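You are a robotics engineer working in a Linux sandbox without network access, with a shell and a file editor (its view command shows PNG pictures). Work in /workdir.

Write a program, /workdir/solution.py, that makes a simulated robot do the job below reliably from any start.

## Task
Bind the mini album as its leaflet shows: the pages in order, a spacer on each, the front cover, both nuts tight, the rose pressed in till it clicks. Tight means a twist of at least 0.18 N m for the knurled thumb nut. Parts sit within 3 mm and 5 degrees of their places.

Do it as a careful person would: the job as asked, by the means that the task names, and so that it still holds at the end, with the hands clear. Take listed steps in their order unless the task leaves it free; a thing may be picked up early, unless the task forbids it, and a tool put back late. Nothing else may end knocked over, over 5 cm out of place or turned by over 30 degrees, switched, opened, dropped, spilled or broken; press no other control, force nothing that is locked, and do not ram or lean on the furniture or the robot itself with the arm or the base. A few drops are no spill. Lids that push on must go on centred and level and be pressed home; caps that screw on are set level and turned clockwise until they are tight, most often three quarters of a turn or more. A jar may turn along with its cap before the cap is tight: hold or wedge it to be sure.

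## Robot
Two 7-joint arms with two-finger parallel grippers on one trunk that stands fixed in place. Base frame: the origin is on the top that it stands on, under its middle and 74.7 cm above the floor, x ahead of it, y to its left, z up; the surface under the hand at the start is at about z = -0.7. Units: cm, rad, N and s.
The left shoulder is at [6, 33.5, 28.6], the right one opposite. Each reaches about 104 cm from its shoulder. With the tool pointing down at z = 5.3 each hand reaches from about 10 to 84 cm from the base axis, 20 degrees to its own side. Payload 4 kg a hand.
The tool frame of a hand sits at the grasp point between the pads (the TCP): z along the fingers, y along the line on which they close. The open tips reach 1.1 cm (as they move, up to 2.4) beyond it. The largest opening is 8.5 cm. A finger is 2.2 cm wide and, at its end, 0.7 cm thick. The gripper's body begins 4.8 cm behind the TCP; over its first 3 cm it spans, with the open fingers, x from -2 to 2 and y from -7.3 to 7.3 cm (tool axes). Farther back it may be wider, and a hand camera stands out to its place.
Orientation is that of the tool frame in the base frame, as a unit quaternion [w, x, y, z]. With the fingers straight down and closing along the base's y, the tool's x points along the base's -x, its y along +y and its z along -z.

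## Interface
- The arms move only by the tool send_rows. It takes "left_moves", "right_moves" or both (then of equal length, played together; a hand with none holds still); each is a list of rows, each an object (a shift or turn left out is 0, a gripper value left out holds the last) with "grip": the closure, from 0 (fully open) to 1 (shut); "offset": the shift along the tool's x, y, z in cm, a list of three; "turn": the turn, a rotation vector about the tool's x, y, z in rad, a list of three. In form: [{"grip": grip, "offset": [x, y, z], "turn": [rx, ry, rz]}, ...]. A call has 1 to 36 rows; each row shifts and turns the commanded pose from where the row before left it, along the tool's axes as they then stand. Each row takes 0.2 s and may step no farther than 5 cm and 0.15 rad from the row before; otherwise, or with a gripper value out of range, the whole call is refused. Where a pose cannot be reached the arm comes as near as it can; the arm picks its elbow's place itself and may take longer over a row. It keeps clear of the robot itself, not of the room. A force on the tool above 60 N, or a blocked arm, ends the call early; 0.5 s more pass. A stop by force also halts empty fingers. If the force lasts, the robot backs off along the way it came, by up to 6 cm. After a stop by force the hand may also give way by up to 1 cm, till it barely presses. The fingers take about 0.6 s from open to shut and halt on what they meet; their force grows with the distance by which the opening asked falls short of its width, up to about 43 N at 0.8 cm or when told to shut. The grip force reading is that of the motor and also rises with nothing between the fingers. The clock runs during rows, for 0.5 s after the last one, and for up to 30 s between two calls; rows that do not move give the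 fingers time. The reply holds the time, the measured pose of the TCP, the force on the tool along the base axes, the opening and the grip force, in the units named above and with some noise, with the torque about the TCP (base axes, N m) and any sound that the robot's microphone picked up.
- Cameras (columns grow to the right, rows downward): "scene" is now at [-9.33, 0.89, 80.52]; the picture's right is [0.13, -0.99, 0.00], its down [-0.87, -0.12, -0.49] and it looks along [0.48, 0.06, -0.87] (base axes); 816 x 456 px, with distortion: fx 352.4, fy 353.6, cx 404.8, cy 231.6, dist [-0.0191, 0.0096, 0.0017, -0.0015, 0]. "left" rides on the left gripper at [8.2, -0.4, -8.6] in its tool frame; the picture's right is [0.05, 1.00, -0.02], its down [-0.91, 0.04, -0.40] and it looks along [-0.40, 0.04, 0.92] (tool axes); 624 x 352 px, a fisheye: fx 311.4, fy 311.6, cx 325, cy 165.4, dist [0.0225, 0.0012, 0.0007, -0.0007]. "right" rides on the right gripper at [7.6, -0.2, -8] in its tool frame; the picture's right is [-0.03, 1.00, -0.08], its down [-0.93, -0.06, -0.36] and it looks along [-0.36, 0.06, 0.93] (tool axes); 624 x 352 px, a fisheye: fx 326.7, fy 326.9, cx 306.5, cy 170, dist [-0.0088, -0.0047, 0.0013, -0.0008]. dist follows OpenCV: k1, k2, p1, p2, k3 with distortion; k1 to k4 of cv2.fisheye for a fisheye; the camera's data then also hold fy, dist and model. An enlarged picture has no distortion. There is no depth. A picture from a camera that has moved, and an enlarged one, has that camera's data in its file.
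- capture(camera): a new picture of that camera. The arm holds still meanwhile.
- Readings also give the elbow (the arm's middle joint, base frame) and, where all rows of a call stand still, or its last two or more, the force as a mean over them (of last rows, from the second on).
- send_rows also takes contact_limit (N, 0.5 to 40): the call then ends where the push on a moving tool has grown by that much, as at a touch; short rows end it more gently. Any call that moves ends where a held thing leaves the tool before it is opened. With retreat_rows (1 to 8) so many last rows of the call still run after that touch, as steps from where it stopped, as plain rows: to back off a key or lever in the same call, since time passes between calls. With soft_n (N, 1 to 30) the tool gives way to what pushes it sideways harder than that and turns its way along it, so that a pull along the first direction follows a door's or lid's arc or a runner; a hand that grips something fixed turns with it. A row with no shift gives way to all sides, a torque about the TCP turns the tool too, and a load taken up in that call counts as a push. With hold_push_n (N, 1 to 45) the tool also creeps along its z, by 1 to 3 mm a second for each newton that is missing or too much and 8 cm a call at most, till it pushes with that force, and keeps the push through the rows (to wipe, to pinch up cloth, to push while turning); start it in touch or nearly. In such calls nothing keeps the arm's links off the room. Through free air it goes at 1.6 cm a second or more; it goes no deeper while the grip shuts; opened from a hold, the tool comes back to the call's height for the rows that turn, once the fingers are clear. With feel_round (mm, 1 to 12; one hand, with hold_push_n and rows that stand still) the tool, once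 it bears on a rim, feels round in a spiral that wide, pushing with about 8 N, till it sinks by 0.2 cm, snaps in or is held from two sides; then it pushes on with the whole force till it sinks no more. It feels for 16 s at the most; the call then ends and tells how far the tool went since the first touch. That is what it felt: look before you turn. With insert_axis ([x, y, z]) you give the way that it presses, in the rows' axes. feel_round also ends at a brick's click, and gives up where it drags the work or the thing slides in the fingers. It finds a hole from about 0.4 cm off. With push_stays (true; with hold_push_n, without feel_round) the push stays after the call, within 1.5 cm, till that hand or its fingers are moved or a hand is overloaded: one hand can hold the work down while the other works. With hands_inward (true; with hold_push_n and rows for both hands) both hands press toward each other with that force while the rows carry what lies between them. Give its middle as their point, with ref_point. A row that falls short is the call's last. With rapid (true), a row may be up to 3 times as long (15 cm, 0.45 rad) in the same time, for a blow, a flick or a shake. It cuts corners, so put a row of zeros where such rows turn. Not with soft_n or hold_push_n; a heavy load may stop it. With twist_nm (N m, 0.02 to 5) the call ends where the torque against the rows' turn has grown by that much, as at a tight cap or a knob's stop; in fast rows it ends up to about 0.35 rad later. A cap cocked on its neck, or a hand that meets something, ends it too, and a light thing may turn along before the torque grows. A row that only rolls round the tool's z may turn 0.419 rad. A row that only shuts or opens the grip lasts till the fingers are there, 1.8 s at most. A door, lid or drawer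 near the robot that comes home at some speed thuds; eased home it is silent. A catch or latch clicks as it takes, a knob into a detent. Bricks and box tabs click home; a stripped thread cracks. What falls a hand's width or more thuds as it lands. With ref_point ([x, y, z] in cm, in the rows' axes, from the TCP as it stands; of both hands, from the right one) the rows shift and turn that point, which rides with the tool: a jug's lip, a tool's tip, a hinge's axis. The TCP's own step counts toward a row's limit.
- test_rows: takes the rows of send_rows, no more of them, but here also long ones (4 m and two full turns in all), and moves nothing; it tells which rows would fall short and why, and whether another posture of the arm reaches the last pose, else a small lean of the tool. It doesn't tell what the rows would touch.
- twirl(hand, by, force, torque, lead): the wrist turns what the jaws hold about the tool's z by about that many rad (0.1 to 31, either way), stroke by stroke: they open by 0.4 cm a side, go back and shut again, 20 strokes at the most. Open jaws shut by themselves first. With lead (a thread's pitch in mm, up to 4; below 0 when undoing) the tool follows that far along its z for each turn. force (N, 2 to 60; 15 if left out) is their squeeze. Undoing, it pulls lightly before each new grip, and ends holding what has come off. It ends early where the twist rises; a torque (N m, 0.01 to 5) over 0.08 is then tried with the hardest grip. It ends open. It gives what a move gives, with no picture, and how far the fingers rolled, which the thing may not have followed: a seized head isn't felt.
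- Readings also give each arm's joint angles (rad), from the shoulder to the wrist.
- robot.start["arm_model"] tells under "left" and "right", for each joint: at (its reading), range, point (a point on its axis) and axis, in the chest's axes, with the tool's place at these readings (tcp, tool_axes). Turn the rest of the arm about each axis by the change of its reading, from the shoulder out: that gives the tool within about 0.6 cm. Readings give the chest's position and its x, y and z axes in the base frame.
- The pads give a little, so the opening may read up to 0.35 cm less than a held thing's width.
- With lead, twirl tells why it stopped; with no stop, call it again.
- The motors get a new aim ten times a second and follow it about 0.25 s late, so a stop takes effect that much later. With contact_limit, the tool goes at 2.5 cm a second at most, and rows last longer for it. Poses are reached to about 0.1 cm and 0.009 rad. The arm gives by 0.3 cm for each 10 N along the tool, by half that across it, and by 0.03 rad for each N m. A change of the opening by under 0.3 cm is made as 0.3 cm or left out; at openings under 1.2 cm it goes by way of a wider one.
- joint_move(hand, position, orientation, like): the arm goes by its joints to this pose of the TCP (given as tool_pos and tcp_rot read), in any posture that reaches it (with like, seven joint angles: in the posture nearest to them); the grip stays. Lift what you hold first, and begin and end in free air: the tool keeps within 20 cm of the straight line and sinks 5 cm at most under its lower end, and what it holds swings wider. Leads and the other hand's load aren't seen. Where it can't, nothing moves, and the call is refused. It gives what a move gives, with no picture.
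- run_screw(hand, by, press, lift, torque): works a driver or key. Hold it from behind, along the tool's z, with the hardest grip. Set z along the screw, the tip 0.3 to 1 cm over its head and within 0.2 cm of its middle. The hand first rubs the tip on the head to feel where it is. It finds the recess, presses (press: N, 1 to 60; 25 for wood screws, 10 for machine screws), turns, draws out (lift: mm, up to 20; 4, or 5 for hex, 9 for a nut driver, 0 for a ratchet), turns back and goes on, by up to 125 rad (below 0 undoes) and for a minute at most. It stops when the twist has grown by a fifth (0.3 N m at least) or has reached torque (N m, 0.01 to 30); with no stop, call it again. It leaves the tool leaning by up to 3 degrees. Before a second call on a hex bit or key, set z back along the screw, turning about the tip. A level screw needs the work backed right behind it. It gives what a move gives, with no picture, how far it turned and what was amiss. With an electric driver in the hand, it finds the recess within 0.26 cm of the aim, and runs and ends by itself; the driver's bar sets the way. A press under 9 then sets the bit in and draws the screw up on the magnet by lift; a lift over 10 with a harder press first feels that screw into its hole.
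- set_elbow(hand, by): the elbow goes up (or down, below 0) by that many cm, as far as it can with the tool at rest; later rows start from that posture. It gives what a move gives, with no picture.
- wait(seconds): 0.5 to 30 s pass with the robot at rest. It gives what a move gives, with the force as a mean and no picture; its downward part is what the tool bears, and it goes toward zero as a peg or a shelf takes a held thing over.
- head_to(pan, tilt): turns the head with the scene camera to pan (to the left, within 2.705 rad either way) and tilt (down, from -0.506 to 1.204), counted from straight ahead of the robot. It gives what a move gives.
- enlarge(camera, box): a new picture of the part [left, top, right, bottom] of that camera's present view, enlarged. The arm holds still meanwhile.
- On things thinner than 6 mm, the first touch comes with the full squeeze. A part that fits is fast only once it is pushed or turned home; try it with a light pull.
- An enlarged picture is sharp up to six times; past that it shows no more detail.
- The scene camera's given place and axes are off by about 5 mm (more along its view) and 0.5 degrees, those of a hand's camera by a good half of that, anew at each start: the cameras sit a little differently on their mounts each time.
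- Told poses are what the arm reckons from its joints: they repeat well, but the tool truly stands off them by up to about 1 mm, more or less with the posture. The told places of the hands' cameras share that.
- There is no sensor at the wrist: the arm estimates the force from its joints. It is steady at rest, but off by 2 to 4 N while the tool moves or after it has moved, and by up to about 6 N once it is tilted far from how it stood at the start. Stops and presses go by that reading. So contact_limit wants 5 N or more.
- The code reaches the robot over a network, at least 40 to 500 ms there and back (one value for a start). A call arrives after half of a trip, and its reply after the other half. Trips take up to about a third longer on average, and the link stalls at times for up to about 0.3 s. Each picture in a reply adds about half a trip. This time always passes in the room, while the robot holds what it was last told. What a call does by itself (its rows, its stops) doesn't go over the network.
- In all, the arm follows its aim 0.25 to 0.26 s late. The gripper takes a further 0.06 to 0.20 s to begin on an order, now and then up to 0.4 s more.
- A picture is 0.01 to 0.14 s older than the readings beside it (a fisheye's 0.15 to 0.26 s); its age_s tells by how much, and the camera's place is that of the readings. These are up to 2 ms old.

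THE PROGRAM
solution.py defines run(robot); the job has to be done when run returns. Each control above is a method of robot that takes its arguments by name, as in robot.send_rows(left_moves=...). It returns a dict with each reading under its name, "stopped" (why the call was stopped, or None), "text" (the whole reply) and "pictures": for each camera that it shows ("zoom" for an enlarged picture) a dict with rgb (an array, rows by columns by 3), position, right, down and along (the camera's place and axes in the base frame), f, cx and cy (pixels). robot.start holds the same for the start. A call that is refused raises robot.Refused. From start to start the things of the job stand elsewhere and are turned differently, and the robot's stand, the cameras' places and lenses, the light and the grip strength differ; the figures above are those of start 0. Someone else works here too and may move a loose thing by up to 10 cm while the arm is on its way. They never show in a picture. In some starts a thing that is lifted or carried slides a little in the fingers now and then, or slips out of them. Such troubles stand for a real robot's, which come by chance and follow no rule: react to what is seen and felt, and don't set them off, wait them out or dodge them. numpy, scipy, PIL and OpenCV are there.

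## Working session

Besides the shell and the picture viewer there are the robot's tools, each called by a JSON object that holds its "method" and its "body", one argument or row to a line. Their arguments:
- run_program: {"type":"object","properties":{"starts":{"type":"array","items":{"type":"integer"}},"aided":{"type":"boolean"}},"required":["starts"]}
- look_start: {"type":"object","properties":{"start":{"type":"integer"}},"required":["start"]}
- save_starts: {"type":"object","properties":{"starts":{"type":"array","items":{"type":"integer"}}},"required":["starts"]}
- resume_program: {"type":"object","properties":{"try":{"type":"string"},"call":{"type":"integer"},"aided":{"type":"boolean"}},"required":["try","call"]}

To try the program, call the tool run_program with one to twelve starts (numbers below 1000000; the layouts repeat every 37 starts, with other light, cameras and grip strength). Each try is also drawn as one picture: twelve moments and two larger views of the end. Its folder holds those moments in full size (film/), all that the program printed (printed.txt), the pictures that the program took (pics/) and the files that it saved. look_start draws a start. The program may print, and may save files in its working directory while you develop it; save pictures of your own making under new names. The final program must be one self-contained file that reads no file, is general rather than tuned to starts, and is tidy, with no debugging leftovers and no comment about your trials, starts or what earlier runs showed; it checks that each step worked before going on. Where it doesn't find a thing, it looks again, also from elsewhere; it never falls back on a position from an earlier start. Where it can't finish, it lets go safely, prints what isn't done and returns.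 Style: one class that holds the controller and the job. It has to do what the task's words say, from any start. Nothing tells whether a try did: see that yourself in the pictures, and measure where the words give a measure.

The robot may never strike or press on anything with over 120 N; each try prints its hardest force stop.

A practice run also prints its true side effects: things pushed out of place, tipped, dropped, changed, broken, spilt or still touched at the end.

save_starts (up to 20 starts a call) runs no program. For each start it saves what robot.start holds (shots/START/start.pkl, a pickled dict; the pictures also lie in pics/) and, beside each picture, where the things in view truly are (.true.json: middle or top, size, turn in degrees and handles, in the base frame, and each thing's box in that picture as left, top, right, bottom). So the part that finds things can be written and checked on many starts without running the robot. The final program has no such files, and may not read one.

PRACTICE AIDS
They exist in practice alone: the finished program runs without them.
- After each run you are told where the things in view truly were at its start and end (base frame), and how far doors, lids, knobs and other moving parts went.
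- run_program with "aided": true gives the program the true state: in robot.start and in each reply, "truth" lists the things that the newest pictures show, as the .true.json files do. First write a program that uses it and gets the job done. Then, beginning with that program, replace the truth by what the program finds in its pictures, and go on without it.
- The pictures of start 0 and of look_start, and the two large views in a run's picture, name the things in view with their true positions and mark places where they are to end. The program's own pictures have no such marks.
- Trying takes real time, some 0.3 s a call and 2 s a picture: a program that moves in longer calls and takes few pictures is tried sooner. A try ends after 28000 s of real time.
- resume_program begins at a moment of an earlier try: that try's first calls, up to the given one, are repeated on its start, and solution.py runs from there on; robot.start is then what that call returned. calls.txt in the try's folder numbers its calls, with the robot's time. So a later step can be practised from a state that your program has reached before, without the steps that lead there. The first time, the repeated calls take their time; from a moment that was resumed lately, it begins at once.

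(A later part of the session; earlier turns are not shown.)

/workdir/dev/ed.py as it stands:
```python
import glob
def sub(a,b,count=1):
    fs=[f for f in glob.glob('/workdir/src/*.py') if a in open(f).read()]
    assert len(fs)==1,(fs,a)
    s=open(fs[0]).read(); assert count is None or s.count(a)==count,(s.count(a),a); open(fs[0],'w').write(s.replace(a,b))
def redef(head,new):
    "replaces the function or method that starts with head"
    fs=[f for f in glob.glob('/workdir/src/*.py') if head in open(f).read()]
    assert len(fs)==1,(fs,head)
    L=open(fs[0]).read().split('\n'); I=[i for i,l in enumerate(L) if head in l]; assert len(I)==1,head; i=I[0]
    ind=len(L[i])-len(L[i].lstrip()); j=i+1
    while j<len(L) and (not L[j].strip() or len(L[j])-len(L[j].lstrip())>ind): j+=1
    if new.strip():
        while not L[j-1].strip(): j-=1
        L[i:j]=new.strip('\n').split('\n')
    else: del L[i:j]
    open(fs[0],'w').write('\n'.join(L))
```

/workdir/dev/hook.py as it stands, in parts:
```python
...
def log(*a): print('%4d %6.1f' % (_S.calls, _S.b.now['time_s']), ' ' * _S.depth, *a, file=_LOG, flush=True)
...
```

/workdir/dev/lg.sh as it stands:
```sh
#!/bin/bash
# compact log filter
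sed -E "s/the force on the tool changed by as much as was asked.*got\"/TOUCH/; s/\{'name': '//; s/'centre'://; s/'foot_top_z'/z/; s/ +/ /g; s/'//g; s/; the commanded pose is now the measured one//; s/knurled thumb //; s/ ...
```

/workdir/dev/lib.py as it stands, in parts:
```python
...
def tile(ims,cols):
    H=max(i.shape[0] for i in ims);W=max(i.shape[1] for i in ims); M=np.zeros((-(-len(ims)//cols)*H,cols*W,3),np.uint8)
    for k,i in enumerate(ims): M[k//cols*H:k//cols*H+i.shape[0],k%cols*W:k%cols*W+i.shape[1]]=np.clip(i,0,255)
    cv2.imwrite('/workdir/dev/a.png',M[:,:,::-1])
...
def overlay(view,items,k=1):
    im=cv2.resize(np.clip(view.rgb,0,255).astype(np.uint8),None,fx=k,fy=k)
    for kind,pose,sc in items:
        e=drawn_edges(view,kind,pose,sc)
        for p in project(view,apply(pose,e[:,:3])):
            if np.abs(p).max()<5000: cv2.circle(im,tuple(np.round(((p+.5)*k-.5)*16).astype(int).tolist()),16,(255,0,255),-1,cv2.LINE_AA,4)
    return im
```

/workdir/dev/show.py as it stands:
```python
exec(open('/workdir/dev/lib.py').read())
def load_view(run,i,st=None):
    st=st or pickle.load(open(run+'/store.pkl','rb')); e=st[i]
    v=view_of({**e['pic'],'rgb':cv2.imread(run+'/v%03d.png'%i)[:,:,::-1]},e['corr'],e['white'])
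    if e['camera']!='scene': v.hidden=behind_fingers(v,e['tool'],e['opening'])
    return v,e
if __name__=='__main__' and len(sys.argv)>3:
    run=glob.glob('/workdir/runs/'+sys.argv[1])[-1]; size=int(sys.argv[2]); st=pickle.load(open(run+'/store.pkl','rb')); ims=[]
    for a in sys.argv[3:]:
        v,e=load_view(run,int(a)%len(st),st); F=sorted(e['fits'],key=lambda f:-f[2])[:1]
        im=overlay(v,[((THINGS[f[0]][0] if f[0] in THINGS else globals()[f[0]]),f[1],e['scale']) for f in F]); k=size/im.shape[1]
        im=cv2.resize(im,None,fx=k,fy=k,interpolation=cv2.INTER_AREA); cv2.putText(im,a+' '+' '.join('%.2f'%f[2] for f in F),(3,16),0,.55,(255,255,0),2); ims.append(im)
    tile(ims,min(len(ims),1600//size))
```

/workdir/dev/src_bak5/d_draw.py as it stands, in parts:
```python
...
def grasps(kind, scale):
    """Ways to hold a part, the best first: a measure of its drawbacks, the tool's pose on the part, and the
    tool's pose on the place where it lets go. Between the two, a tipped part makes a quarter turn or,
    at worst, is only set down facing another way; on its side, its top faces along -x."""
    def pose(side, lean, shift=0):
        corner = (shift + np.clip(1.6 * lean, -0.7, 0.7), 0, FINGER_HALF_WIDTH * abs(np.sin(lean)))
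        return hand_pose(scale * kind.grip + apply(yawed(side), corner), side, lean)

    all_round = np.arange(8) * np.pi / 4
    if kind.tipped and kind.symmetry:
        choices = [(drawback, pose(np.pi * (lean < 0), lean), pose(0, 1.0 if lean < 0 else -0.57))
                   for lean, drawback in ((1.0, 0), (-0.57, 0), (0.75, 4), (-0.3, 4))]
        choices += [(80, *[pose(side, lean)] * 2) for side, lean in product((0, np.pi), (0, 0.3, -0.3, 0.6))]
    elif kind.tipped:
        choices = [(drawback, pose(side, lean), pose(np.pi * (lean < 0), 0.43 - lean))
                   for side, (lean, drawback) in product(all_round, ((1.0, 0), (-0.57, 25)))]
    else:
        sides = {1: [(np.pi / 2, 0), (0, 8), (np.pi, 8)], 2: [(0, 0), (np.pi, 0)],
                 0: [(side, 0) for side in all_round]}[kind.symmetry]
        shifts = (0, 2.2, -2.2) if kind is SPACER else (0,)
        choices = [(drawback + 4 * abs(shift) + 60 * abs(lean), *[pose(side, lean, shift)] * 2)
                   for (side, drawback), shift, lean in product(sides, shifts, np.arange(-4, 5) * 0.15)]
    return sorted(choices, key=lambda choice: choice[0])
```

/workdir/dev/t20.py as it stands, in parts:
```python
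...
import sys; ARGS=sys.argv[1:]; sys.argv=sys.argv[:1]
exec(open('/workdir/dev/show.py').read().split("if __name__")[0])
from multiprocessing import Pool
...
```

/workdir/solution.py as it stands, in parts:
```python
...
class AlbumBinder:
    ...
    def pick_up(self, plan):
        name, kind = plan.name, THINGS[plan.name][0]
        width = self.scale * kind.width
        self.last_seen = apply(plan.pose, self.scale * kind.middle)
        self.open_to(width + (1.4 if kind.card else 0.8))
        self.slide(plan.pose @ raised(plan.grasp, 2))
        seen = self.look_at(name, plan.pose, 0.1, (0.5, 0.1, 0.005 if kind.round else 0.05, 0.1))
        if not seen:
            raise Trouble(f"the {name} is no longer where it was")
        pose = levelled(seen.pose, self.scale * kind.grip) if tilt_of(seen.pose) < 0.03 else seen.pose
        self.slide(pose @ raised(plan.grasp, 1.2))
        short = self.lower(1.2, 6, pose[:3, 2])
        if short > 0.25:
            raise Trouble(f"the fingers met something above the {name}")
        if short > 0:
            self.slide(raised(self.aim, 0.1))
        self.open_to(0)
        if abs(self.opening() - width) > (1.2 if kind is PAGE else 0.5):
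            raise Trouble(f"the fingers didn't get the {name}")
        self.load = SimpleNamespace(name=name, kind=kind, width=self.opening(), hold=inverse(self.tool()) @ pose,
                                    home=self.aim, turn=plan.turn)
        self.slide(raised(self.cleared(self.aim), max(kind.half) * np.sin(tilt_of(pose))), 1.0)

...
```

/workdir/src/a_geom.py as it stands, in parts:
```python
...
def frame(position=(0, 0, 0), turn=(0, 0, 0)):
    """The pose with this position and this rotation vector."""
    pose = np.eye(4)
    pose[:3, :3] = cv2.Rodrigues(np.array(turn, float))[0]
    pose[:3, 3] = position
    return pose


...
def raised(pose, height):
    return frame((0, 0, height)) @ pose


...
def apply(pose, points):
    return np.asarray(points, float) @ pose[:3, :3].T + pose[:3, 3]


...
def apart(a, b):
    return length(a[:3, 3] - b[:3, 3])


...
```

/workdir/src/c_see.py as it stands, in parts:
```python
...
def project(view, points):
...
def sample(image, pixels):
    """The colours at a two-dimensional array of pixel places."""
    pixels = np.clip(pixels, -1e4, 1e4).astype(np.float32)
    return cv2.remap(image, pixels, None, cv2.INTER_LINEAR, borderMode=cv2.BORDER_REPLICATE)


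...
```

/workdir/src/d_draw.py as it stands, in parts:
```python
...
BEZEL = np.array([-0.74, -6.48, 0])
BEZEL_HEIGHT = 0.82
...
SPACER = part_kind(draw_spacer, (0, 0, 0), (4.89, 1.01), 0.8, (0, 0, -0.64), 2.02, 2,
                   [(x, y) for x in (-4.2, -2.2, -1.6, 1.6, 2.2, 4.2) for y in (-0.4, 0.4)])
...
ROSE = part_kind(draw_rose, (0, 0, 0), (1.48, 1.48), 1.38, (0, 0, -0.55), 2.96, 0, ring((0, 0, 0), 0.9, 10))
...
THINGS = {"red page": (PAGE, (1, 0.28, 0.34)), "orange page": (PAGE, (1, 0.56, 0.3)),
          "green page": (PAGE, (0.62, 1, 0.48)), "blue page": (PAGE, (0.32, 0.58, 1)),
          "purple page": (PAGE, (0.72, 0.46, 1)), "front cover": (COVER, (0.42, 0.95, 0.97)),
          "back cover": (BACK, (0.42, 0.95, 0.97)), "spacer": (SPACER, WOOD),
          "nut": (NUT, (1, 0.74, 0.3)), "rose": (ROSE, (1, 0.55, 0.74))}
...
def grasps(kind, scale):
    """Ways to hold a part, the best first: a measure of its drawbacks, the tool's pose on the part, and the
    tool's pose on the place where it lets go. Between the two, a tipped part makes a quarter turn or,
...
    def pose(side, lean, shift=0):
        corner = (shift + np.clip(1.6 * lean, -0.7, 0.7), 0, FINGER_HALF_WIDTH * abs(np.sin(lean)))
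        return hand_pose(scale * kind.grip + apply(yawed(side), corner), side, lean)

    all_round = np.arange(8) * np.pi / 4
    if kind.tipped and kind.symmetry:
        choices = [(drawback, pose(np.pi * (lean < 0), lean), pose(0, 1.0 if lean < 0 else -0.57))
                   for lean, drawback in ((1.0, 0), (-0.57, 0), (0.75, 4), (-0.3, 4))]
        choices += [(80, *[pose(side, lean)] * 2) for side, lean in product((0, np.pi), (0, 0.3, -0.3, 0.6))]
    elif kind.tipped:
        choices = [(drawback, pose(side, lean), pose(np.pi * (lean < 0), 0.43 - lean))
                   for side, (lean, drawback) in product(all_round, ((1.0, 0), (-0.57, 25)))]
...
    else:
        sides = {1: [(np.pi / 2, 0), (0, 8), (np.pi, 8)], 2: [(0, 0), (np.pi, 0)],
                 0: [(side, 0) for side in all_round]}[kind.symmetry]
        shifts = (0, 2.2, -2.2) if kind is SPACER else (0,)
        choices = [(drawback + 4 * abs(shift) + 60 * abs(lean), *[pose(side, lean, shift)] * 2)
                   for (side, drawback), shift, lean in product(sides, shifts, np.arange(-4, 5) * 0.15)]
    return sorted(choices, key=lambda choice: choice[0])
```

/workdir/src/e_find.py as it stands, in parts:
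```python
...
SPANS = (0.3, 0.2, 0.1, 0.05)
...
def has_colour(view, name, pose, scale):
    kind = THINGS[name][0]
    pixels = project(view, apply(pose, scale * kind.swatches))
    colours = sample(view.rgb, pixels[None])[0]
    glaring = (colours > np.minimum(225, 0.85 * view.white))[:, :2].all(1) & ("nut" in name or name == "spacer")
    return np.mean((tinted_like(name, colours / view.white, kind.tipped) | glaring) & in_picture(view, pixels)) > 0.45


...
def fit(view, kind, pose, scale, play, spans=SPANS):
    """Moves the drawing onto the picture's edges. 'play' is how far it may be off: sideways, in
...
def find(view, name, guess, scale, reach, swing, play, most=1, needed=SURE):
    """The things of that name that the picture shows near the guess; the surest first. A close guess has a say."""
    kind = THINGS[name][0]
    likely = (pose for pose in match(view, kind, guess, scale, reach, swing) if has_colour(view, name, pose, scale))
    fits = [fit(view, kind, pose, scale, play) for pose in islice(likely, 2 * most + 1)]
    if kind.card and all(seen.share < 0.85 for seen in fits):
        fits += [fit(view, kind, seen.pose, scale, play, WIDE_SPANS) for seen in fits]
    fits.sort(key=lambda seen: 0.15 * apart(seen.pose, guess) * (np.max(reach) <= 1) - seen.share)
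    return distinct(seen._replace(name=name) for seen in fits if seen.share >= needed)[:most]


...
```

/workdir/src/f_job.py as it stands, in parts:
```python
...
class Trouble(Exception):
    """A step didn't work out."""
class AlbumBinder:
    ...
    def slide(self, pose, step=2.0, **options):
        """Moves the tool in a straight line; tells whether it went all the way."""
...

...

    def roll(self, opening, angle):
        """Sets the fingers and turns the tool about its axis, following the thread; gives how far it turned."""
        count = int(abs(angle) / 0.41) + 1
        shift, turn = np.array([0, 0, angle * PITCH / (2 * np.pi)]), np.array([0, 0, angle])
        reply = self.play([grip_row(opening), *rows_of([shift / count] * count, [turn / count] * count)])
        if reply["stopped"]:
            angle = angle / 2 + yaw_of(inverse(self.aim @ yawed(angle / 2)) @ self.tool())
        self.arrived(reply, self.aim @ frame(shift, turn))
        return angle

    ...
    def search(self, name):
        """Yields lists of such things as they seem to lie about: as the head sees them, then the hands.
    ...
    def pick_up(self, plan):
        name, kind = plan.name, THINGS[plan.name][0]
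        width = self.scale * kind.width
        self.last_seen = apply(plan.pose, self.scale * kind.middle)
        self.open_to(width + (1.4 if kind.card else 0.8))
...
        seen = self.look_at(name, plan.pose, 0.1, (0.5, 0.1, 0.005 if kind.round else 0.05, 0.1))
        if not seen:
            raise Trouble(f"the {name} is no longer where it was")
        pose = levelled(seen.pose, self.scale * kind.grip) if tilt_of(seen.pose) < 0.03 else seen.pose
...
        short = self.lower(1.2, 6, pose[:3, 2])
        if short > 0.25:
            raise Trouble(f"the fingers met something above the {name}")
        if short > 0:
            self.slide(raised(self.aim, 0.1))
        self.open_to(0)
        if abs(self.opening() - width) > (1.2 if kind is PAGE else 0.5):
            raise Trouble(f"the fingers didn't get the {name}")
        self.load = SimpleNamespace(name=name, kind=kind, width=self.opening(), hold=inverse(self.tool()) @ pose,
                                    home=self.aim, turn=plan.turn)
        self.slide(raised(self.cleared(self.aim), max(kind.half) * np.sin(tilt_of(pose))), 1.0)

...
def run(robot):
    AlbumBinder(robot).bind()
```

```bash
cd /workdir && python3 - <<'E'
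exec(open('dev/ed.py').read())
sub('''    def roll(self, opening, angle):''','''    def creep(self, pose):
        """Moves the tool slowly among things, where nothing should be in its way."""
        if not self.slide(pose, 0.5, contact_limit=15):
            raise Trouble("the hand met something on its way")

    def roll(self, opening, angle):''')
sub("        self.slide(plan.pose @ raised(plan.grasp, 2))\n","        self.creep(plan.pose @ raised(plan.grasp, 2))\n")
sub("        self.slide(pose @ raised(plan.grasp, 1.2))\n","        self.creep(pose @ raised(plan.grasp, 1.2))\n")
sub("""                   for side, (lean, drawback) in product(all_round, ((1.0, 0), (-0.57, 25)))]
""","""                   for side, (lean, drawback) in product(all_round, ((1.0, 0), (-0.57, 25)))]
        choices += [(80, *[pose(side, 0)] * 2) for side in all_round]
""")
sub("at worst, is only set down facing another way;","at worst, is only set down where it is easier to take;")
E
awk 'length>120' src/*.py; sed -n '/^def grasps/,/def pose/p' src/d_draw.py
cat > dev/marg.py <<'E'
import glob,re,ast,sys,numpy as np
from collections import defaultdict
D=defaultdict(list)
for r in sorted(sum([glob.glob('runs/'+a) for a in sys.argv[1:]],[])):
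    k=0;bad=False;step=''
    for l in open(r+'/log.txt'):
        if 'checkpoint' in l: k=0;bad=False;step=l.split('checkpoint')[1].split()[0]
        if 'TROUBLE' in l or re.search(r'lower [\d.]+ short [1-9]',l): bad=True
        m=re.search(r'look_at v(\d+) ([a-z ]+) (\[.*?\]) (None|\[.*?\])',l)
        if m and not bad:
            n=m[2].split()[-1]+('*' if step in('12','14','15','16') else '')+('@or' if step=='3' and k==5 else '')
            d=np.array(m[4][1:-1].split(),float) if m[4]!='None' else np.zeros(3)
            D[n,k].append((max(ast.literal_eval(m[3]) or [0]),r[-3:]+':'+m[1],d[2])); k+=1
for key,v in sorted(D.items()):
    v.sort(); z=[a[2] for a in v]
    if len(v)>8: print(key,len(v),'med %.2f'%v[len(v)//2][0],'low',' '.join('%.2f(%s)'%a[:2] for a in v[:3]),'dz %.2f..%.2f'%(min(z),max(z)))
E
python3 dev/marg.py '025*' '028*' '029*'
```

```text
def grasps(kind, scale):
    """Ways to hold a part, the best first: a measure of its drawbacks, the tool's pose on the part, and the
    tool's pose on the place where it lets go. Between the two, a tipped part makes a quarter turn or,
    at worst, is only set down where it is easier to take; on its side, its top faces along -x."""
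    def pose(side, lean, shift=0):
('cover', 0) 34 med 0.98 low 0.86(146:108) 0.93(140:112) 0.95(112:112) dz -1.55..0.92
('cover', 1) 34 med 0.96 low 0.81(146:109) 0.83(120:109) 0.83(134:101) dz -0.06..0.04
('cover', 2) 30 med 0.87 low 0.81(125:107) 0.82(133:104) 0.82(135:104) dz -0.37..0.06
('cover', 3) 61 med 0.83 low 0.77(144:145) 0.78(130:136) 0.80(126:144) dz -0.11..0.05
('cover', 4) 30 med 0.87 low 0.81(130:105) 0.81(146:113) 0.82(142:105) dz -0.05..0.07
('cover', 5) 30 med 0.91 low 0.82(128:106) 0.84(141:106) 0.84(146:114) dz 0.12..0.41
('nut', 0) 68 med 0.85 low 0.77(125:123) 0.78(117:131) 0.78(146:116) dz -1.73..0.38
('nut', 1) 68 med 0.93 low 0.00(144:121) 0.86(117:132) 0.87(118:130) dz -0.14..0.02
('nut', 2) 65 med 0.92 low 0.79(142:120) 0.82(113:134) 0.84(141:120) dz -0.03..0.02
('nut', 3) 65 med 0.94 low 0.86(145:115) 0.87(137:114) 0.88(123:116) dz -0.03..0.02
('nut', 4) 65 med 0.94 low 0.86(141:123) 0.88(132:126) 0.88(145:116) dz -0.02..0.02
('nut', 5) 65 med 0.91 low 0.79(141:124) 0.81(131:129) 0.84(119:130) dz -0.16..0.16
('nut*', 0) 134 med 0.90 low 0.80(131:130) 0.81(141:125) 0.84(131:120) dz -0.11..0.75
('nut*', 1) 134 med 0.91 low 0.85(134:128) 0.86(141:116) 0.87(117:146) dz -0.10..0.06
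('page', 0) 169 med 1.00 low 0.98(136:19) 1.00(112:18) 1.00(112:34) dz -1.51..1.57
('page', 1) 169 med 0.99 low 0.81(145:88) 0.86(121:95) 0.86(146:93) dz -0.07..0.06
('page', 2) 167 med 0.99 low 0.84(121:57) 0.94(134:86) 0.94(145:89) dz -0.34..0.27
('page', 3) 167 med 0.99 low 0.88(137:90) 0.89(120:62) 0.94(133:90) dz -0.10..0.10
('page', 4) 167 med 0.96 low 0.78(118:27) 0.78(119:43) 0.92(121:99) dz -0.06..0.09
('page', 5) 166 med 0.97 low 0.92(121:100) 0.93(120:26) 0.93(157:113) dz -0.05..0.12
('rose', 0) 32 med 0.87 low 0.80(145:135) 0.84(118:143) 0.84(136:131) dz -0.64..1.09
('rose', 1) 31 med 0.87 low 0.79(139:140) 0.83(115:133) 0.83(127:138) dz -0.01..0.08
('rose', 2) 31 med 0.76 low 0.62(132:137) 0.63(130:135) 0.67(117:152) dz -0.04..0.01
('rose', 4) 31 med 0.78 low 0.71(117:154) 0.74(126:145) 0.74(127:141) dz -0.03..0.03
('rose', 5) 30 med 0.58 low 0.49(131:142) 0.51(138:148) 0.53(125:142) dz -0.09..0.30
('spacer', 0) 170 med 1.00 low 0.93(146:43) 0.96(140:43) 0.96(146:76) dz -0.86..0.53
('spacer', 1) 170 med 1.00 low 0.00(117:28) 0.00(120:45) 0.00(125:28) dz -0.10..0.07
('spacer', 2) 159 med 0.95 low 0.39(138:29) 0.86(139:36) 0.86(142:45) dz -0.32..0.12
('spacer', 3) 159 med 0.95 low 0.47(138:31) 0.90(136:63) 0.91(118:52) dz -0.19..0.10
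('spacer', 4) 158 med 0.96 low 0.90(126:102) 0.91(120:71) 0.91(140:109) dz -0.05..0.10
('spacer', 5) 120 med 0.88 low 0.79(145:85) 0.81(123:86) 0.81(135:68) dz -0.03..0.30
('spacer@or', 5) 29 med 0.83 low 0.54(119:54) 0.58(125:54) 0.60(136:49) dz -0.09..0.95
```

```bash
cd /workdir && grep -h -A12 "look_at v54 spacer" runs/025_start119/log.txt | grep -E "look_at|press_on" | dev/lg.sh 150 | head -3; cat > dev/m2.py <<'E'
import sys; A=sys.argv[1:]; sys.argv=sys.argv[:1]
exec(open('/workdir/dev/show.py').read().split("if __name__")[0])
ims=[]; size=int(A[0])
for a in A[1:]:
    r,i=a.split(':'); run=glob.glob('/workdir/runs/'+r)[-1]; v,e=load_view(run,int(i)); F=sorted(e['fits'],key=lambda f:-f[2])[:1]
    im=overlay(v,[((THINGS[f[0]][0] if f[0] in THINGS else globals()[f[0]]),f[1],e['scale']) for f in F]); k=size/im.shape[1]
    im=cv2.resize(im,None,fx=k,fy=k,interpolation=cv2.INTER_AREA); cv2.putText(im,a+' '+' '.join('%.2f'%f[2] for f in F),(3,16),0,.55,(255,255,0),2); ims.append(im)
tile(ims,min(len(ims),1600//size))
E
python3 dev/m2.py 530 '025*119:54' '028*125:54' '028*136:49'
```

```text
 201 313.8 look_at v54 spacer [0.54] None | album: None
 205 321.7 look_at v55 spacer [0.81] [-0. -0.02 0.01] [0.015 0.003 0.002] | album: [-0. -0.02 2.02] [0.015 0.003 0.002]
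 212 334.7 look_at v58 green page [1.0, 0.38] [0.12 1.25 -0.65] [0.009 -0. 0.009] | album: [8.4 -18.15 0.6 ] [0.003 -0. 0. ] 
```

View /workdir/dev/a.png

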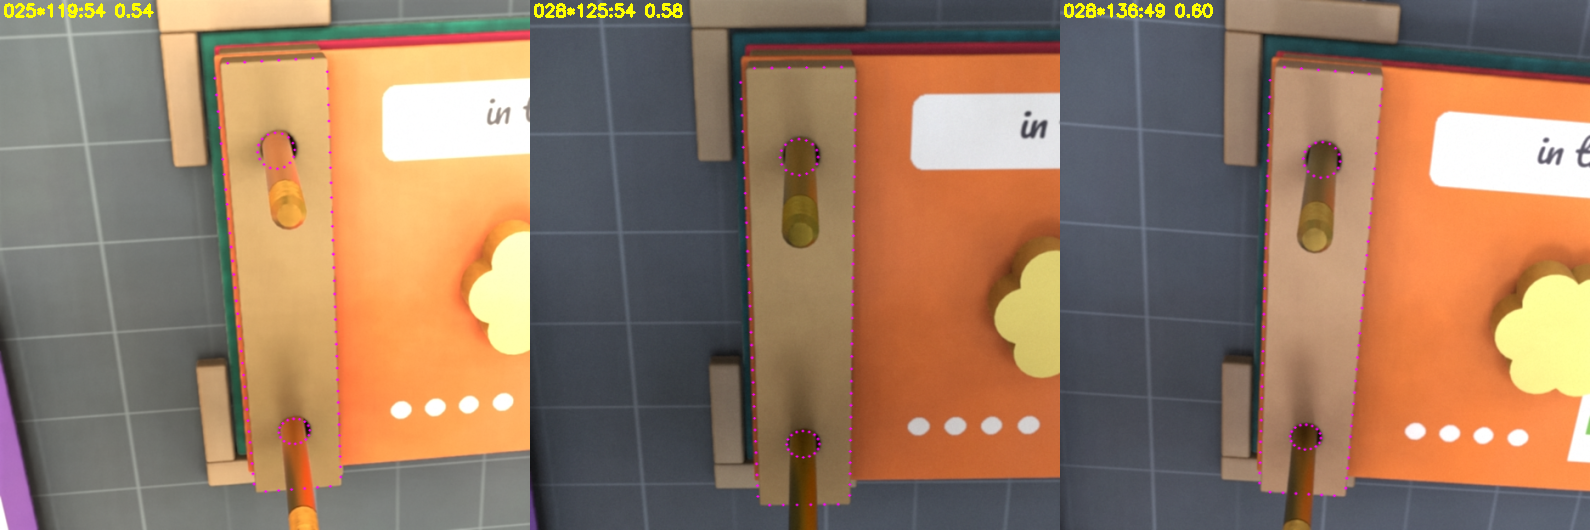

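```bash
cd /workdir && cat > dev/t22.py <<'E'
import sys,re; sys.argv=sys.argv[:1]
exec(open('/workdir/dev/show.py').read().split("if __name__")[0])
from multiprocessing import Pool
cv2.setNumThreads(1)
def work(run):
    st=pickle.load(open(run+'/store.pkl','rb')); out=[]; last=None; step=None
    for l in open(run+'/log.txt'):
        if 'checkpoint' in l:
            if last and step.isdigit() and (int(step)<11 or step=='17'):
                k=int(step); i,name=last; v,e=load_view(run,i,st); sc=e['scale']; alb=e['albums'][e['camera']]
                z=k//2+(0.2 if k%2==0 else 1) if k<10 else 5.32
                seat=np.array((0,0,z))+(BEZEL+(0,0,BEZEL_HEIGHT+ROSE.thickness-0.6) if k==17 else 0)
                tests=[(name.split()[-1]+'@or'*(k==3),name,seat)]+[('absent spacer','spacer',seat+(0,0,0.8))]*(k<10 and k%2==0)
                for tag,n,s in tests:
                    g=alb@frame(sc*s); play=(0.5,0.5,0.1,0.1) if THINGS[n][0].symmetry else (0.2,0.5,0.005,0.1)
                    f=find(v,n,g,sc,1,0.1,play,1,0.0)
                    out.append((tag,f[0].share if f else 0,(f[0].pose-g)[2,3] if f else 0,run[-3:]+':%d'%i))
            step=l.split('checkpoint')[1].split()[0]; last=None; n=0
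        m=re.search(r'look_at v(\d+) ([a-z ]+) \[',l)
        if m and not (run.endswith('119') and m[1]=='55') and not (run.endswith(('145','120')) and step=='17'): last=(int(m[1]),m[2])
    return out
if __name__=='__main__':
    with Pool() as p: R=sum(p.map(work,sorted(glob.glob('/workdir/runs/02[589]*')),1),[])
    for tag in sorted({r[0] for r in R}):
        v=sorted([r[1:] for r in R if r[0]==tag],reverse='absent' in tag); z=[a[1] for a in v]
        print(tag,len(v),'med %.2f'%v[len(v)//2][0],' '.join('%.2f(%s)'%(a[0],a[2]) for a in v[:4]),'dz %.2f..%.2f'%(min(z),max(z)))
E
python3 dev/t22.py; python3 - <<'E'
exec(open('dev/ed.py').read())
sub("""    fits.sort(key=lambda seen: 0.15 * apart(seen.pose, guess) * (np.max(reach) <= 1) - seen.share)
""","""    close = np.max(reach) <= 1
    if close and has_colour(view, name, guess, scale):
        fits.append(fit(view, kind, guess, scale, play, SPANS[2:]))
    fits.sort(key=lambda seen: 0.15 * close * apart(seen.pose, guess) - seen.share)
""")
E
echo; python3 dev/t22.py
```

```text
absent spacer 170 med 0.00 0.51(137:41) 0.50(134:41) 0.49(117:46) 0.47(130:41) dz -0.78..0.40
cover 34 med 0.90 0.81(113:120) 0.82(128:106) 0.84(141:106) 0.84(140:122) dz 0.09..0.41
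page 170 med 0.97 0.92(121:100) 0.93(157:113) 0.93(120:26) 0.94(112:96) dz -0.03..0.12
rose 32 med 0.59 0.49(131:142) 0.51(138:148) 0.53(125:142) 0.53(146:145) dz -0.09..0.30
spacer 136 med 0.88 0.79(145:85) 0.81(135:68) 0.81(142:82) 0.81(122:38) dz -0.03..0.30
spacer@or 34 med 0.84 0.54(119:54) 0.58(125:54) 0.60(136:49) 0.61(123:53) dz -0.09..0.95

absent spacer 170 med 0.00 0.51(137:41) 0.50(134:41) 0.49(117:46) 0.47(130:41) dz -0.78..0.40
cover 34 med 0.90 0.81(113:120) 0.82(128:106) 0.84(141:106) 0.84(146:114) dz 0.09..0.41
page 170 med 0.97 0.93(157:113) 0.94(120:26) 0.94(112:96) 0.94(131:95) dz -0.03..0.12
rose 32 med 0.62 0.53(131:142) 0.54(146:145) 0.55(140:153) 0.55(125:142) dz -0.17..0.28
spacer 136 med 0.89 0.80(142:82) 0.81(135:68) 0.82(122:38) 0.82(131:87) dz -0.03..0.15
spacer@or 34 med 0.87 0.54(119:54) 0.58(125:54) 0.80(135:51) 0.81(127:49) dz -0.09..0.60
```

```bash
cd /workdir && cat > dev/t23.py <<'E'
import sys,re; sys.argv=sys.argv[:1]
exec(open('/workdir/dev/show.py').read().split("if __name__")[0])
for r,i in (('025*119',54),('028*125',54),('028*136',49),('029*137',41),('028*134',41),('025*117',46),('028*130',41)):
    v,e=load_view(glob.glob('/workdir/runs/'+r)[0],i); sc=e['scale']; g=e['albums'][e['camera']]@frame((0,0,2*sc))
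    c=sample(v.rgb,project(v,apply(g,sc*SPACER.swatches))[None])[0]; t=c/v.white; t/=t.max(1,keepdims=True)
    o=[]
    for play,spans in (((0.5,0.5,0.1,0.1),(0.1,0.05)),((0.5,0.05,0.01,0.1),(0.1,0.05)),((0.5,0.5,0.1,0.1),(0.05,0.05,0.05)),((0.5,0.5,0.1,0.1),(0.07,0.05))):
        f=fit(v,SPACER,g,sc,play,spans); o.append('%.2f %s'%(f.share,(f.pose-g)[:3,3].round(2)))
    print(r,has_colour(v,'spacer',g,sc),np.median(t,0).round(2),np.median(c,0).round(),' | '.join(o))
E
python3 dev/t23.py
```

```text
025*119 True [1.   0.77 0.49] [215. 159.  96.] 0.53 [0.15 0.02 0.64] | 0.78 [-0.03 -0.06 -0.05] | 0.81 [-0.04 -0.06 -0.1 ] | 0.78 [-0.03 -0.06 -0.08]
028*125 True [1.   0.83 0.62] [143. 118.  82.] 0.58 [0.11 0.   0.55] | 0.86 [-0.07 -0.06  0.02] | 0.56 [ 0.1  -0.01  0.38] | 0.56 [ 0.11 -0.01  0.4 ]
028*136 True [1.   0.8  0.65] [176. 135. 108.] 0.90 [ 0.05  0.01 -0.06] | 0.90 [ 0.06  0.01 -0.04] | 0.90 [ 0.05  0.01 -0.06] | 0.89 [ 0.05  0.01 -0.06]
029*137 True [1.   0.62 0.42] [181. 108.  69.] 0.44 [ 0.16  0.1  -0.01] | 0.35 [0.09 0.11 0.04] | 0.29 [ 0.13  0.01 -0.2 ] | 0.27 [ 0.14  0.02 -0.05]
028*134 True [1.   0.57 0.39] [166.  88.  53.] 0.25 [-0.04  0.01 -0.34] | 0.14 [ 0.01 -0.   -0.06] | 0.18 [-0.08  0.01  0.18] | 0.17 [-0.06  0.    0.14]
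025*117 True [1.   0.63 0.32] [202. 116.  51.] 0.19 [-0.06  0.01 -0.36] | 0.21 [-0.1   0.06  0.03] | 0.16 [ 0.02 -0.03 -0.07] | 0.18 [-0.12  0.07  0.04]
028*130 True [1.   0.59 0.39] [255. 147.  87.] 0.21 [-0.12  0.06 -0.05] | 0.22 [-0.1   0.05 -0.  ] | 0.15 [ 0.02  0.01 -0.28] | 0.22 [-0.1   0.06 -0.15]
```

```bash
cd /workdir && wc -l src/*.py && cat src/e_find.py
```

```text
   84 src/a_geom.py
  118 src/b_arm.py
   73 src/c_see.py
  187 src/d_draw.py
  256 src/e_find.py
  781 src/f_job.py
 1499 total
# ---------------------------------------------------------------- finding parts

SURE = 0.74             # the share of a drawing that has to show in a picture
LIKELY = 0.55           # the share that is enough where the part is known to be
PLAIN = 0.96            # the share from which on no better fit is sought
SPANS = (0.3, 0.2, 0.1, 0.05)
WIDE_SPANS = (0.8, 0.6, 0.4, *SPANS)

Sighting = namedtuple("Sighting", "pose share name", defaults=[None])


def drawn_edges(view, kind, pose, scale):
    edges = kind.draw(apply(inverse(pose), view.pose[:3, 3]) / scale)
    edges[:, :3] *= scale
    return edges


def tinted_like(name, colours, off_wood=False):
    """Which colours are near that thing's tint: nearer than to grey, to others of its kind or, if asked, to wood."""
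    kind, tint = THINGS[name]
    rivals = [other for other_kind, other in THINGS.values() if other_kind is kind] + [GREY] + [WOOD] * off_wood
    tints = colours / (colours.max(-1, keepdims=True) + 1e-6)
    return length(tints - tint) <= np.minimum(0.35, length(tints[..., None, :] - rivals).min(-1))


def has_colour(view, name, pose, scale):
    kind = THINGS[name][0]
    pixels = project(view, apply(pose, scale * kind.swatches))
    colours = sample(view.rgb, pixels[None])[0]
    glaring = (colours > np.minimum(225, 0.85 * view.white))[:, :2].all(1) & ("nut" in name or name == "spacer")
    return np.mean((tinted_like(name, colours / view.white, kind.tipped) | glaring) & in_picture(view, pixels)) > 0.45


def match(view, kind, guess, scale, reach, swing):
    """Poses in the guess's plane, within 'reach' and 'swing' of it, at which the drawing lies
    on edges of the picture; the likeliest first."""
    cell = 0.08 if kind.round else 0.14
    plane = guess @ frame(scale * kind.middle)
    margin = scale * length(kind.half) + 1
    flat = np.log(flattened(view, plane, np.add(reach, margin), cell) + 30)
    slopes = cv2.Sobel(flat, -1, 0, 1, scale=1 / 8) + 1j * cv2.Sobel(flat, -1, 1, 0, scale=1 / 8)
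    field = (slopes ** 2).sum(2) / ((np.abs(slopes) ** 2).sum(2) + 0.08 ** 2)
    field = cv2.GaussianBlur(np.dstack([field.real, field.imag]), (0, 0), 1.0)
    size = int(margin / cell)
    step = 0.3 / length(kind.half)
    swing = min(swing, np.pi / kind.symmetry) if kind.symmetry else 0
    eye = apply(inverse(plane), view.pose[:3, 3])
    best = best_yaw = -1
    for yaw in step * np.arange(-round(swing / step), round(swing / step) + 1):
        local = yawed(yaw) @ frame(-scale * kind.middle)
        edges = drawn_edges(view, kind, plane @ local, scale)
        ends = apply(local, np.stack([edges[:, :3], edges[:, :3] + 0.01 * edges[:, 3:6]]))
        ends = eye[:2] + (ends[..., :2] - eye[:2]) * eye[2] / (eye[2] - ends[..., 2:])
        double = 2 * np.arctan2(*(ends[1] - ends[0]).T[::-1])
        cells = np.clip(np.round(ends[0] / cell).astype(int), -size, size) + size
        stencil = np.zeros((2 * size + 1, 2 * size + 1, 2), np.float32)
        np.add.at(stencil, tuple(cells.T), -np.stack([np.cos(double), np.sin(double)], 1) / len(edges))
        score = cv2.matchTemplate(field, stencil, cv2.TM_CCORR)
        best_yaw = np.where(score > best, yaw, best_yaw)
        best = np.maximum(score, best)
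    peaks = np.argwhere((best == cv2.dilate(best, np.ones((11, 11)))) & (best > 0.15))
    for peak in sorted(peaks, key=lambda place: -best[tuple(place)]):
        shift = (peak - (np.array(best.shape) - 1) / 2) * cell
        yield plane @ frame((*shift, 0), (0, 0, best_yaw[tuple(peak)])) @ frame(-scale * kind.middle)


def fit(view, kind, pose, scale, play, spans=SPANS):
    """Moves the drawing onto the picture's edges. 'play' is how far it may be off: sideways, in
    height, in tilt and in yaw. A drawing that looks alike at every turn keeps its yaw."""
    weights = 1 / np.array(play)[[0, 0, 1, 2, 2, 3]] + (0, 0, 0, 0, 0, 0 if kind.symmetry else 1e3)
    middle = scale * kind.middle

    def moved(change):
        return pose @ frame(middle + change[:3], change[3:]) @ frame(-middle)

    def misses(change):
        return ((project(view, apply(moved(change), edges[:, :3])) - pixels) * across).sum(1)

    def cost(change):
        ratio = misses(change) * (strength > 0) / slack
        return np.concatenate([np.sign(ratio) * np.sqrt(np.log1p(ratio ** 2)), weights * change])

    change = np.zeros(6)
    for span in spans:
        edges = drawn_edges(view, kind, moved(change), scale)
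        if view.hidden:
            edges = edges[~view.hidden(apply(moved(change), edges[:, :3]))]
        if len(edges) < 12:
            return Sighting(pose, 0.0)
        pixels, across, strength = find_edges(view, moved(change), edges, span)
        slack = max(0.6, 0.3 * span * view.focal[0] / apart(view.pose, pose @ frame(middle)))
        change = least_squares(cost, change, method="lm", max_nfev=150).x
    return Sighting(moved(change), np.mean((strength > 0) & (np.abs(misses(change)) < 1.5 * slack)))


def distinct(sightings):
    """The first one of the sightings at each place."""
    kept = []
    for seen in sightings:
        if all(apart(seen.pose, other.pose) > 1.8 for other in kept):
            kept.append(seen)
    return kept


def find(view, name, guess, scale, reach, swing, play, most=1, needed=SURE):
    """The things of that name that the picture shows near the guess; the surest first. A close guess has a say."""
    kind = THINGS[name][0]
    likely = (pose for pose in match(view, kind, guess, scale, reach, swing) if has_colour(view, name, pose, scale))
    fits = [fit(view, kind, pose, scale, play) for pose in islice(likely, 2 * most + 1)]
    if kind.card and all(seen.share < 0.85 for seen in fits):
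        fits += [fit(view, kind, seen.pose, scale, play, WIDE_SPANS) for seen in fits]
    close = np.max(reach) <= 1
    if close and has_colour(view, name, guess, scale):
        fits.append(fit(view, kind, guess, scale, play, SPANS[2:]))
    fits.sort(key=lambda seen: 0.15 * close * apart(seen.pose, guess) - seen.share)
    return distinct(seen._replace(name=name) for seen in fits if seen.share >= needed)[:most]


def shows_right_end(view, rose, scale):
    """Whether the end of a sighted rose that is turned to the camera is plain just if it is its foot."""
    pose = rose.pose @ THINGS[rose.name][0].stance
    eye = apply(inverse(pose), view.pose[:3, 3])
    foot = eye[2] < 0
    brightness = flattened(view, pose @ frame((0, 0, -scale * ROSE.thickness * foot)), 0.7, 0.15).sum(2)
    return abs(eye[2]) < 0.4 * length(eye) or foot == (brightness.std() < 0.06 * brightness.mean())


def find_on_any_face(view, name, guess, scale, reach, most, needed):
    """Finds round parts, also those that lie on another face than the name says. Only from nearby
    does their size tell how high they lie."""
    names = next(names for names in FACES if name in names)
    play = (1, 1 if apart(view.pose, guess) < 50 else 0.05, 0.01, 0.1)
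    found = [seen for other in names[:2] for seen in find(view, other, guess, scale, reach, 0, play, most, needed)]
    for yaw in np.arange(4) * np.pi / 2:
        found += find(view, names[2], guess @ yawed(yaw), scale, reach, np.pi / 4, play, most, needed + 0.05)
    return [seen for seen in found if "rose" not in name or shows_right_end(view, seen, scale)]


def outlined_poses(view, name, scale):
    """The poses in which that card would fill one of the two largest patches of its colour."""
    kind = THINGS[name][0]
    corners = scale * (kind.middle + [(*(kind.half * signs), 0) for signs in ((1, 1), (1, -1), (-1, -1), (-1, 1))])
    coloured = tinted_like(name, cv2.GaussianBlur(view.rgb, (0, 0), 1) / view.white, True).astype(np.uint8)
    patches = cv2.findContours(cv2.medianBlur(coloured, 5), cv2.RETR_EXTERNAL, cv2.CHAIN_APPROX_SIMPLE)[0]
    for hull in sorted(map(cv2.convexHull, patches), key=cv2.contourArea)[-2:]:
        points = cv2.approxPolyDP(hull, 2, True)[:, 0]
        if len(points) >= 4:
            rays = (max(map(np.array, combinations(points, 4)), key=cv2.contourArea) - view.centre) / view.focal
            for shift in range(4):
                _, turns, places, _ = cv2.solvePnPGeneric(corners, np.roll(rays, shift, 0), np.eye(3), None,
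                                                          flags=cv2.SOLVEPNP_IPPE)
                yield from (view.pose @ frame(place.ravel(), turn.ravel()) for turn, place in zip(turns, places))


def tilted_poses(view, kind, pose, scale):
    """The likeliest poses in planes that are tilted, or lie nearer or farther, against that of a pose."""
    sight = view.pose[:3, 3] - pose[:3, 3]
    for rise, roll, pitch in product((-1.2, 0, 1.2), (-0.4, 0, 0.4), (-0.3, 0, 0.3)):
        plane = frame(rise * sight / sight[2]) @ levelled(pose) @ frame(turn=(roll, pitch, 0))
        yield from islice(match(view, kind, plane, scale, 1.5, 0.3), 1)


def find_askew(view, name, guess, scale, reach, most):
    """Finds cards and spacers, also those that lie tilted or raised on other things."""
    kind = THINGS[name][0]
    level = find(view, name, guess, scale, reach, np.pi, (1, 1, 0.05, 0.1), most, 0.3)
    starts = [seen.pose for seen in level if seen.share < PLAIN or tilt_of(seen.pose) > 0.06]
    if kind.card and len(starts) == len(level):
        starts += outlined_poses(view, name, scale)
    elif starts and len(starts) == len(level):
        starts += tilted_poses(view, kind, starts[0], scale)

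    def credible(pose):
        return (tilt_of(pose) < (1.25 if kind.card else 0.7) and -4 < (pose - guess)[2, 3] < 11
                and has_colour(view, name, pose, scale))

    askew = [fit(view, kind, pose, scale, (4, 4, 0.5, 0.3), WIDE_SPANS[1:]) for pose in starts if credible(pose)]
    return ([seen._replace(name=name) for seen in askew if seen.share >= SURE + 0.05 and credible(seen.pose)]
            + [seen for seen in level if seen.share >= SURE])


def find_anyhow(view, name, guess, scale, reach, most, expected=False):
    """The things of that name within reach of the guess, however they lie; the surest first."""
    if THINGS[name][0].round:
        found = find_on_any_face(view, name, guess, scale, reach, most, LIKELY + 0.05 if expected else SURE)
    else:
        found = find_askew(view, name, guess, scale, reach, most)
    return distinct(sorted(found, key=lambda seen: 0.04 * (seen.name != name) - seen.share))


def behind_fingers(view, tool, opening):
    """A test of which points the gripper hides from its own camera."""
    eye = apply(inverse(tool), view.pose[:3, 3])

    def hidden(points):
        points = apply(inverse(tool), points)
        covered = np.zeros(len(points), bool)
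        for x in (-1.25, 0, 1.25):
            share = (eye[0] - x) / np.maximum(eye[0] - points[:, 0], 1e-3)
            _, y, z = (eye + share[:, None] * (points - eye)).T
            up, out = FINGERTIP - z, np.abs(y) - opening / 2
            covered |= (share < 1.02) & (up > -0.1) & (out > -0.1) & (out < 1.1 + 0.2 * up ** 2)
        return covered | ~in_picture(view, project(view, apply(tool, points)))

    return hidden


def paper_white(view, album, scale):
    paper = flattened(view, album @ frame((0, -6.2 * scale, 0)), 3.5, 0.1)
    return np.percentile(paper.reshape(-1, 3), 70, axis=0)


def calibration(sightings, scale):
    """From each hand's views of the back cover and its pose in each: how the hand's camera truly
    sits, where the album is for that hand, and the album's scale."""
    marks = np.array([(x, y, 0) for x in (-4.6, 4.6) for y in (-11.2, -6, -1.2)] + [(0, 0, POST_HEIGHT)])
    seen = [[project(view, apply(pose, scale * marks)) for view, pose in sightings[hand]] for hand in HANDS]

    def unpacked(values):
        rows = dict(zip(HANDS, values[1:].reshape(2, 4, 3)))
        return ({hand: frame(*rows[hand][:2]) for hand in HANDS},
                {hand: sightings[hand][0][1] @ frame(*rows[hand][2:]) for hand in HANDS}, scale + values[0])

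    def misses(values):
        corrections, albums, new_scale = unpacked(values)
        errors = [0.02 * values[1:].reshape(2, 4, 3)[:, 0].ravel()]
        for hand, pixels in zip(HANDS, seen):
            for (view, _), wanted in zip(sightings[hand], pixels):
                pose = view.pose @ inverse(view.told @ corrections[hand]) @ albums[hand]
                errors.append((project(view, apply(pose, new_scale * marks)) - wanted).ravel() * 20 / view.focal[0])
        return np.concatenate(errors)

    return unpacked(least_squares(misses, np.zeros(25), loss="soft_l1", f_scale=0.05).x)


def page_order(view, sheet):
    """The pages in the order in which a leaflet in that plane adds them; None if it shows no such steps.

    The leaflet draws each page in full colour in the step that adds it, and pale from then on."""
    cell = 0.15
    flat = flattened(view, sheet, (12, 28), cell)
    colours = (flat + 1) / (cv2.blur(cv2.dilate(flat, np.ones((31, 31))), (31, 31)) + 1)
    tints = colours / colours.max(-1, keepdims=True)
    places = {}
    for name in PAGES:
        likeness = (1 - tints.min(-1)) ** 2 * np.exp(-(length(tints - THINGS[name][1]) / 0.3) ** 2)
        likeness = cv2.GaussianBlur(likeness * tinted_like(name, colours), (0, 0), 1.2 / cell)
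        if likeness.max() < 0.02:
            return None
        places[name] = cell * np.array(np.unravel_index(likeness.argmax(), likeness.shape))
    if min(length(a - b) for a, b in combinations(places.values(), 2)) < 5:
        return None
    top = max(up for up, _ in places.values())
    return sorted(PAGES, key=lambda name: (round((top - places[name][0]) / 8.5), -places[name][1]))
```

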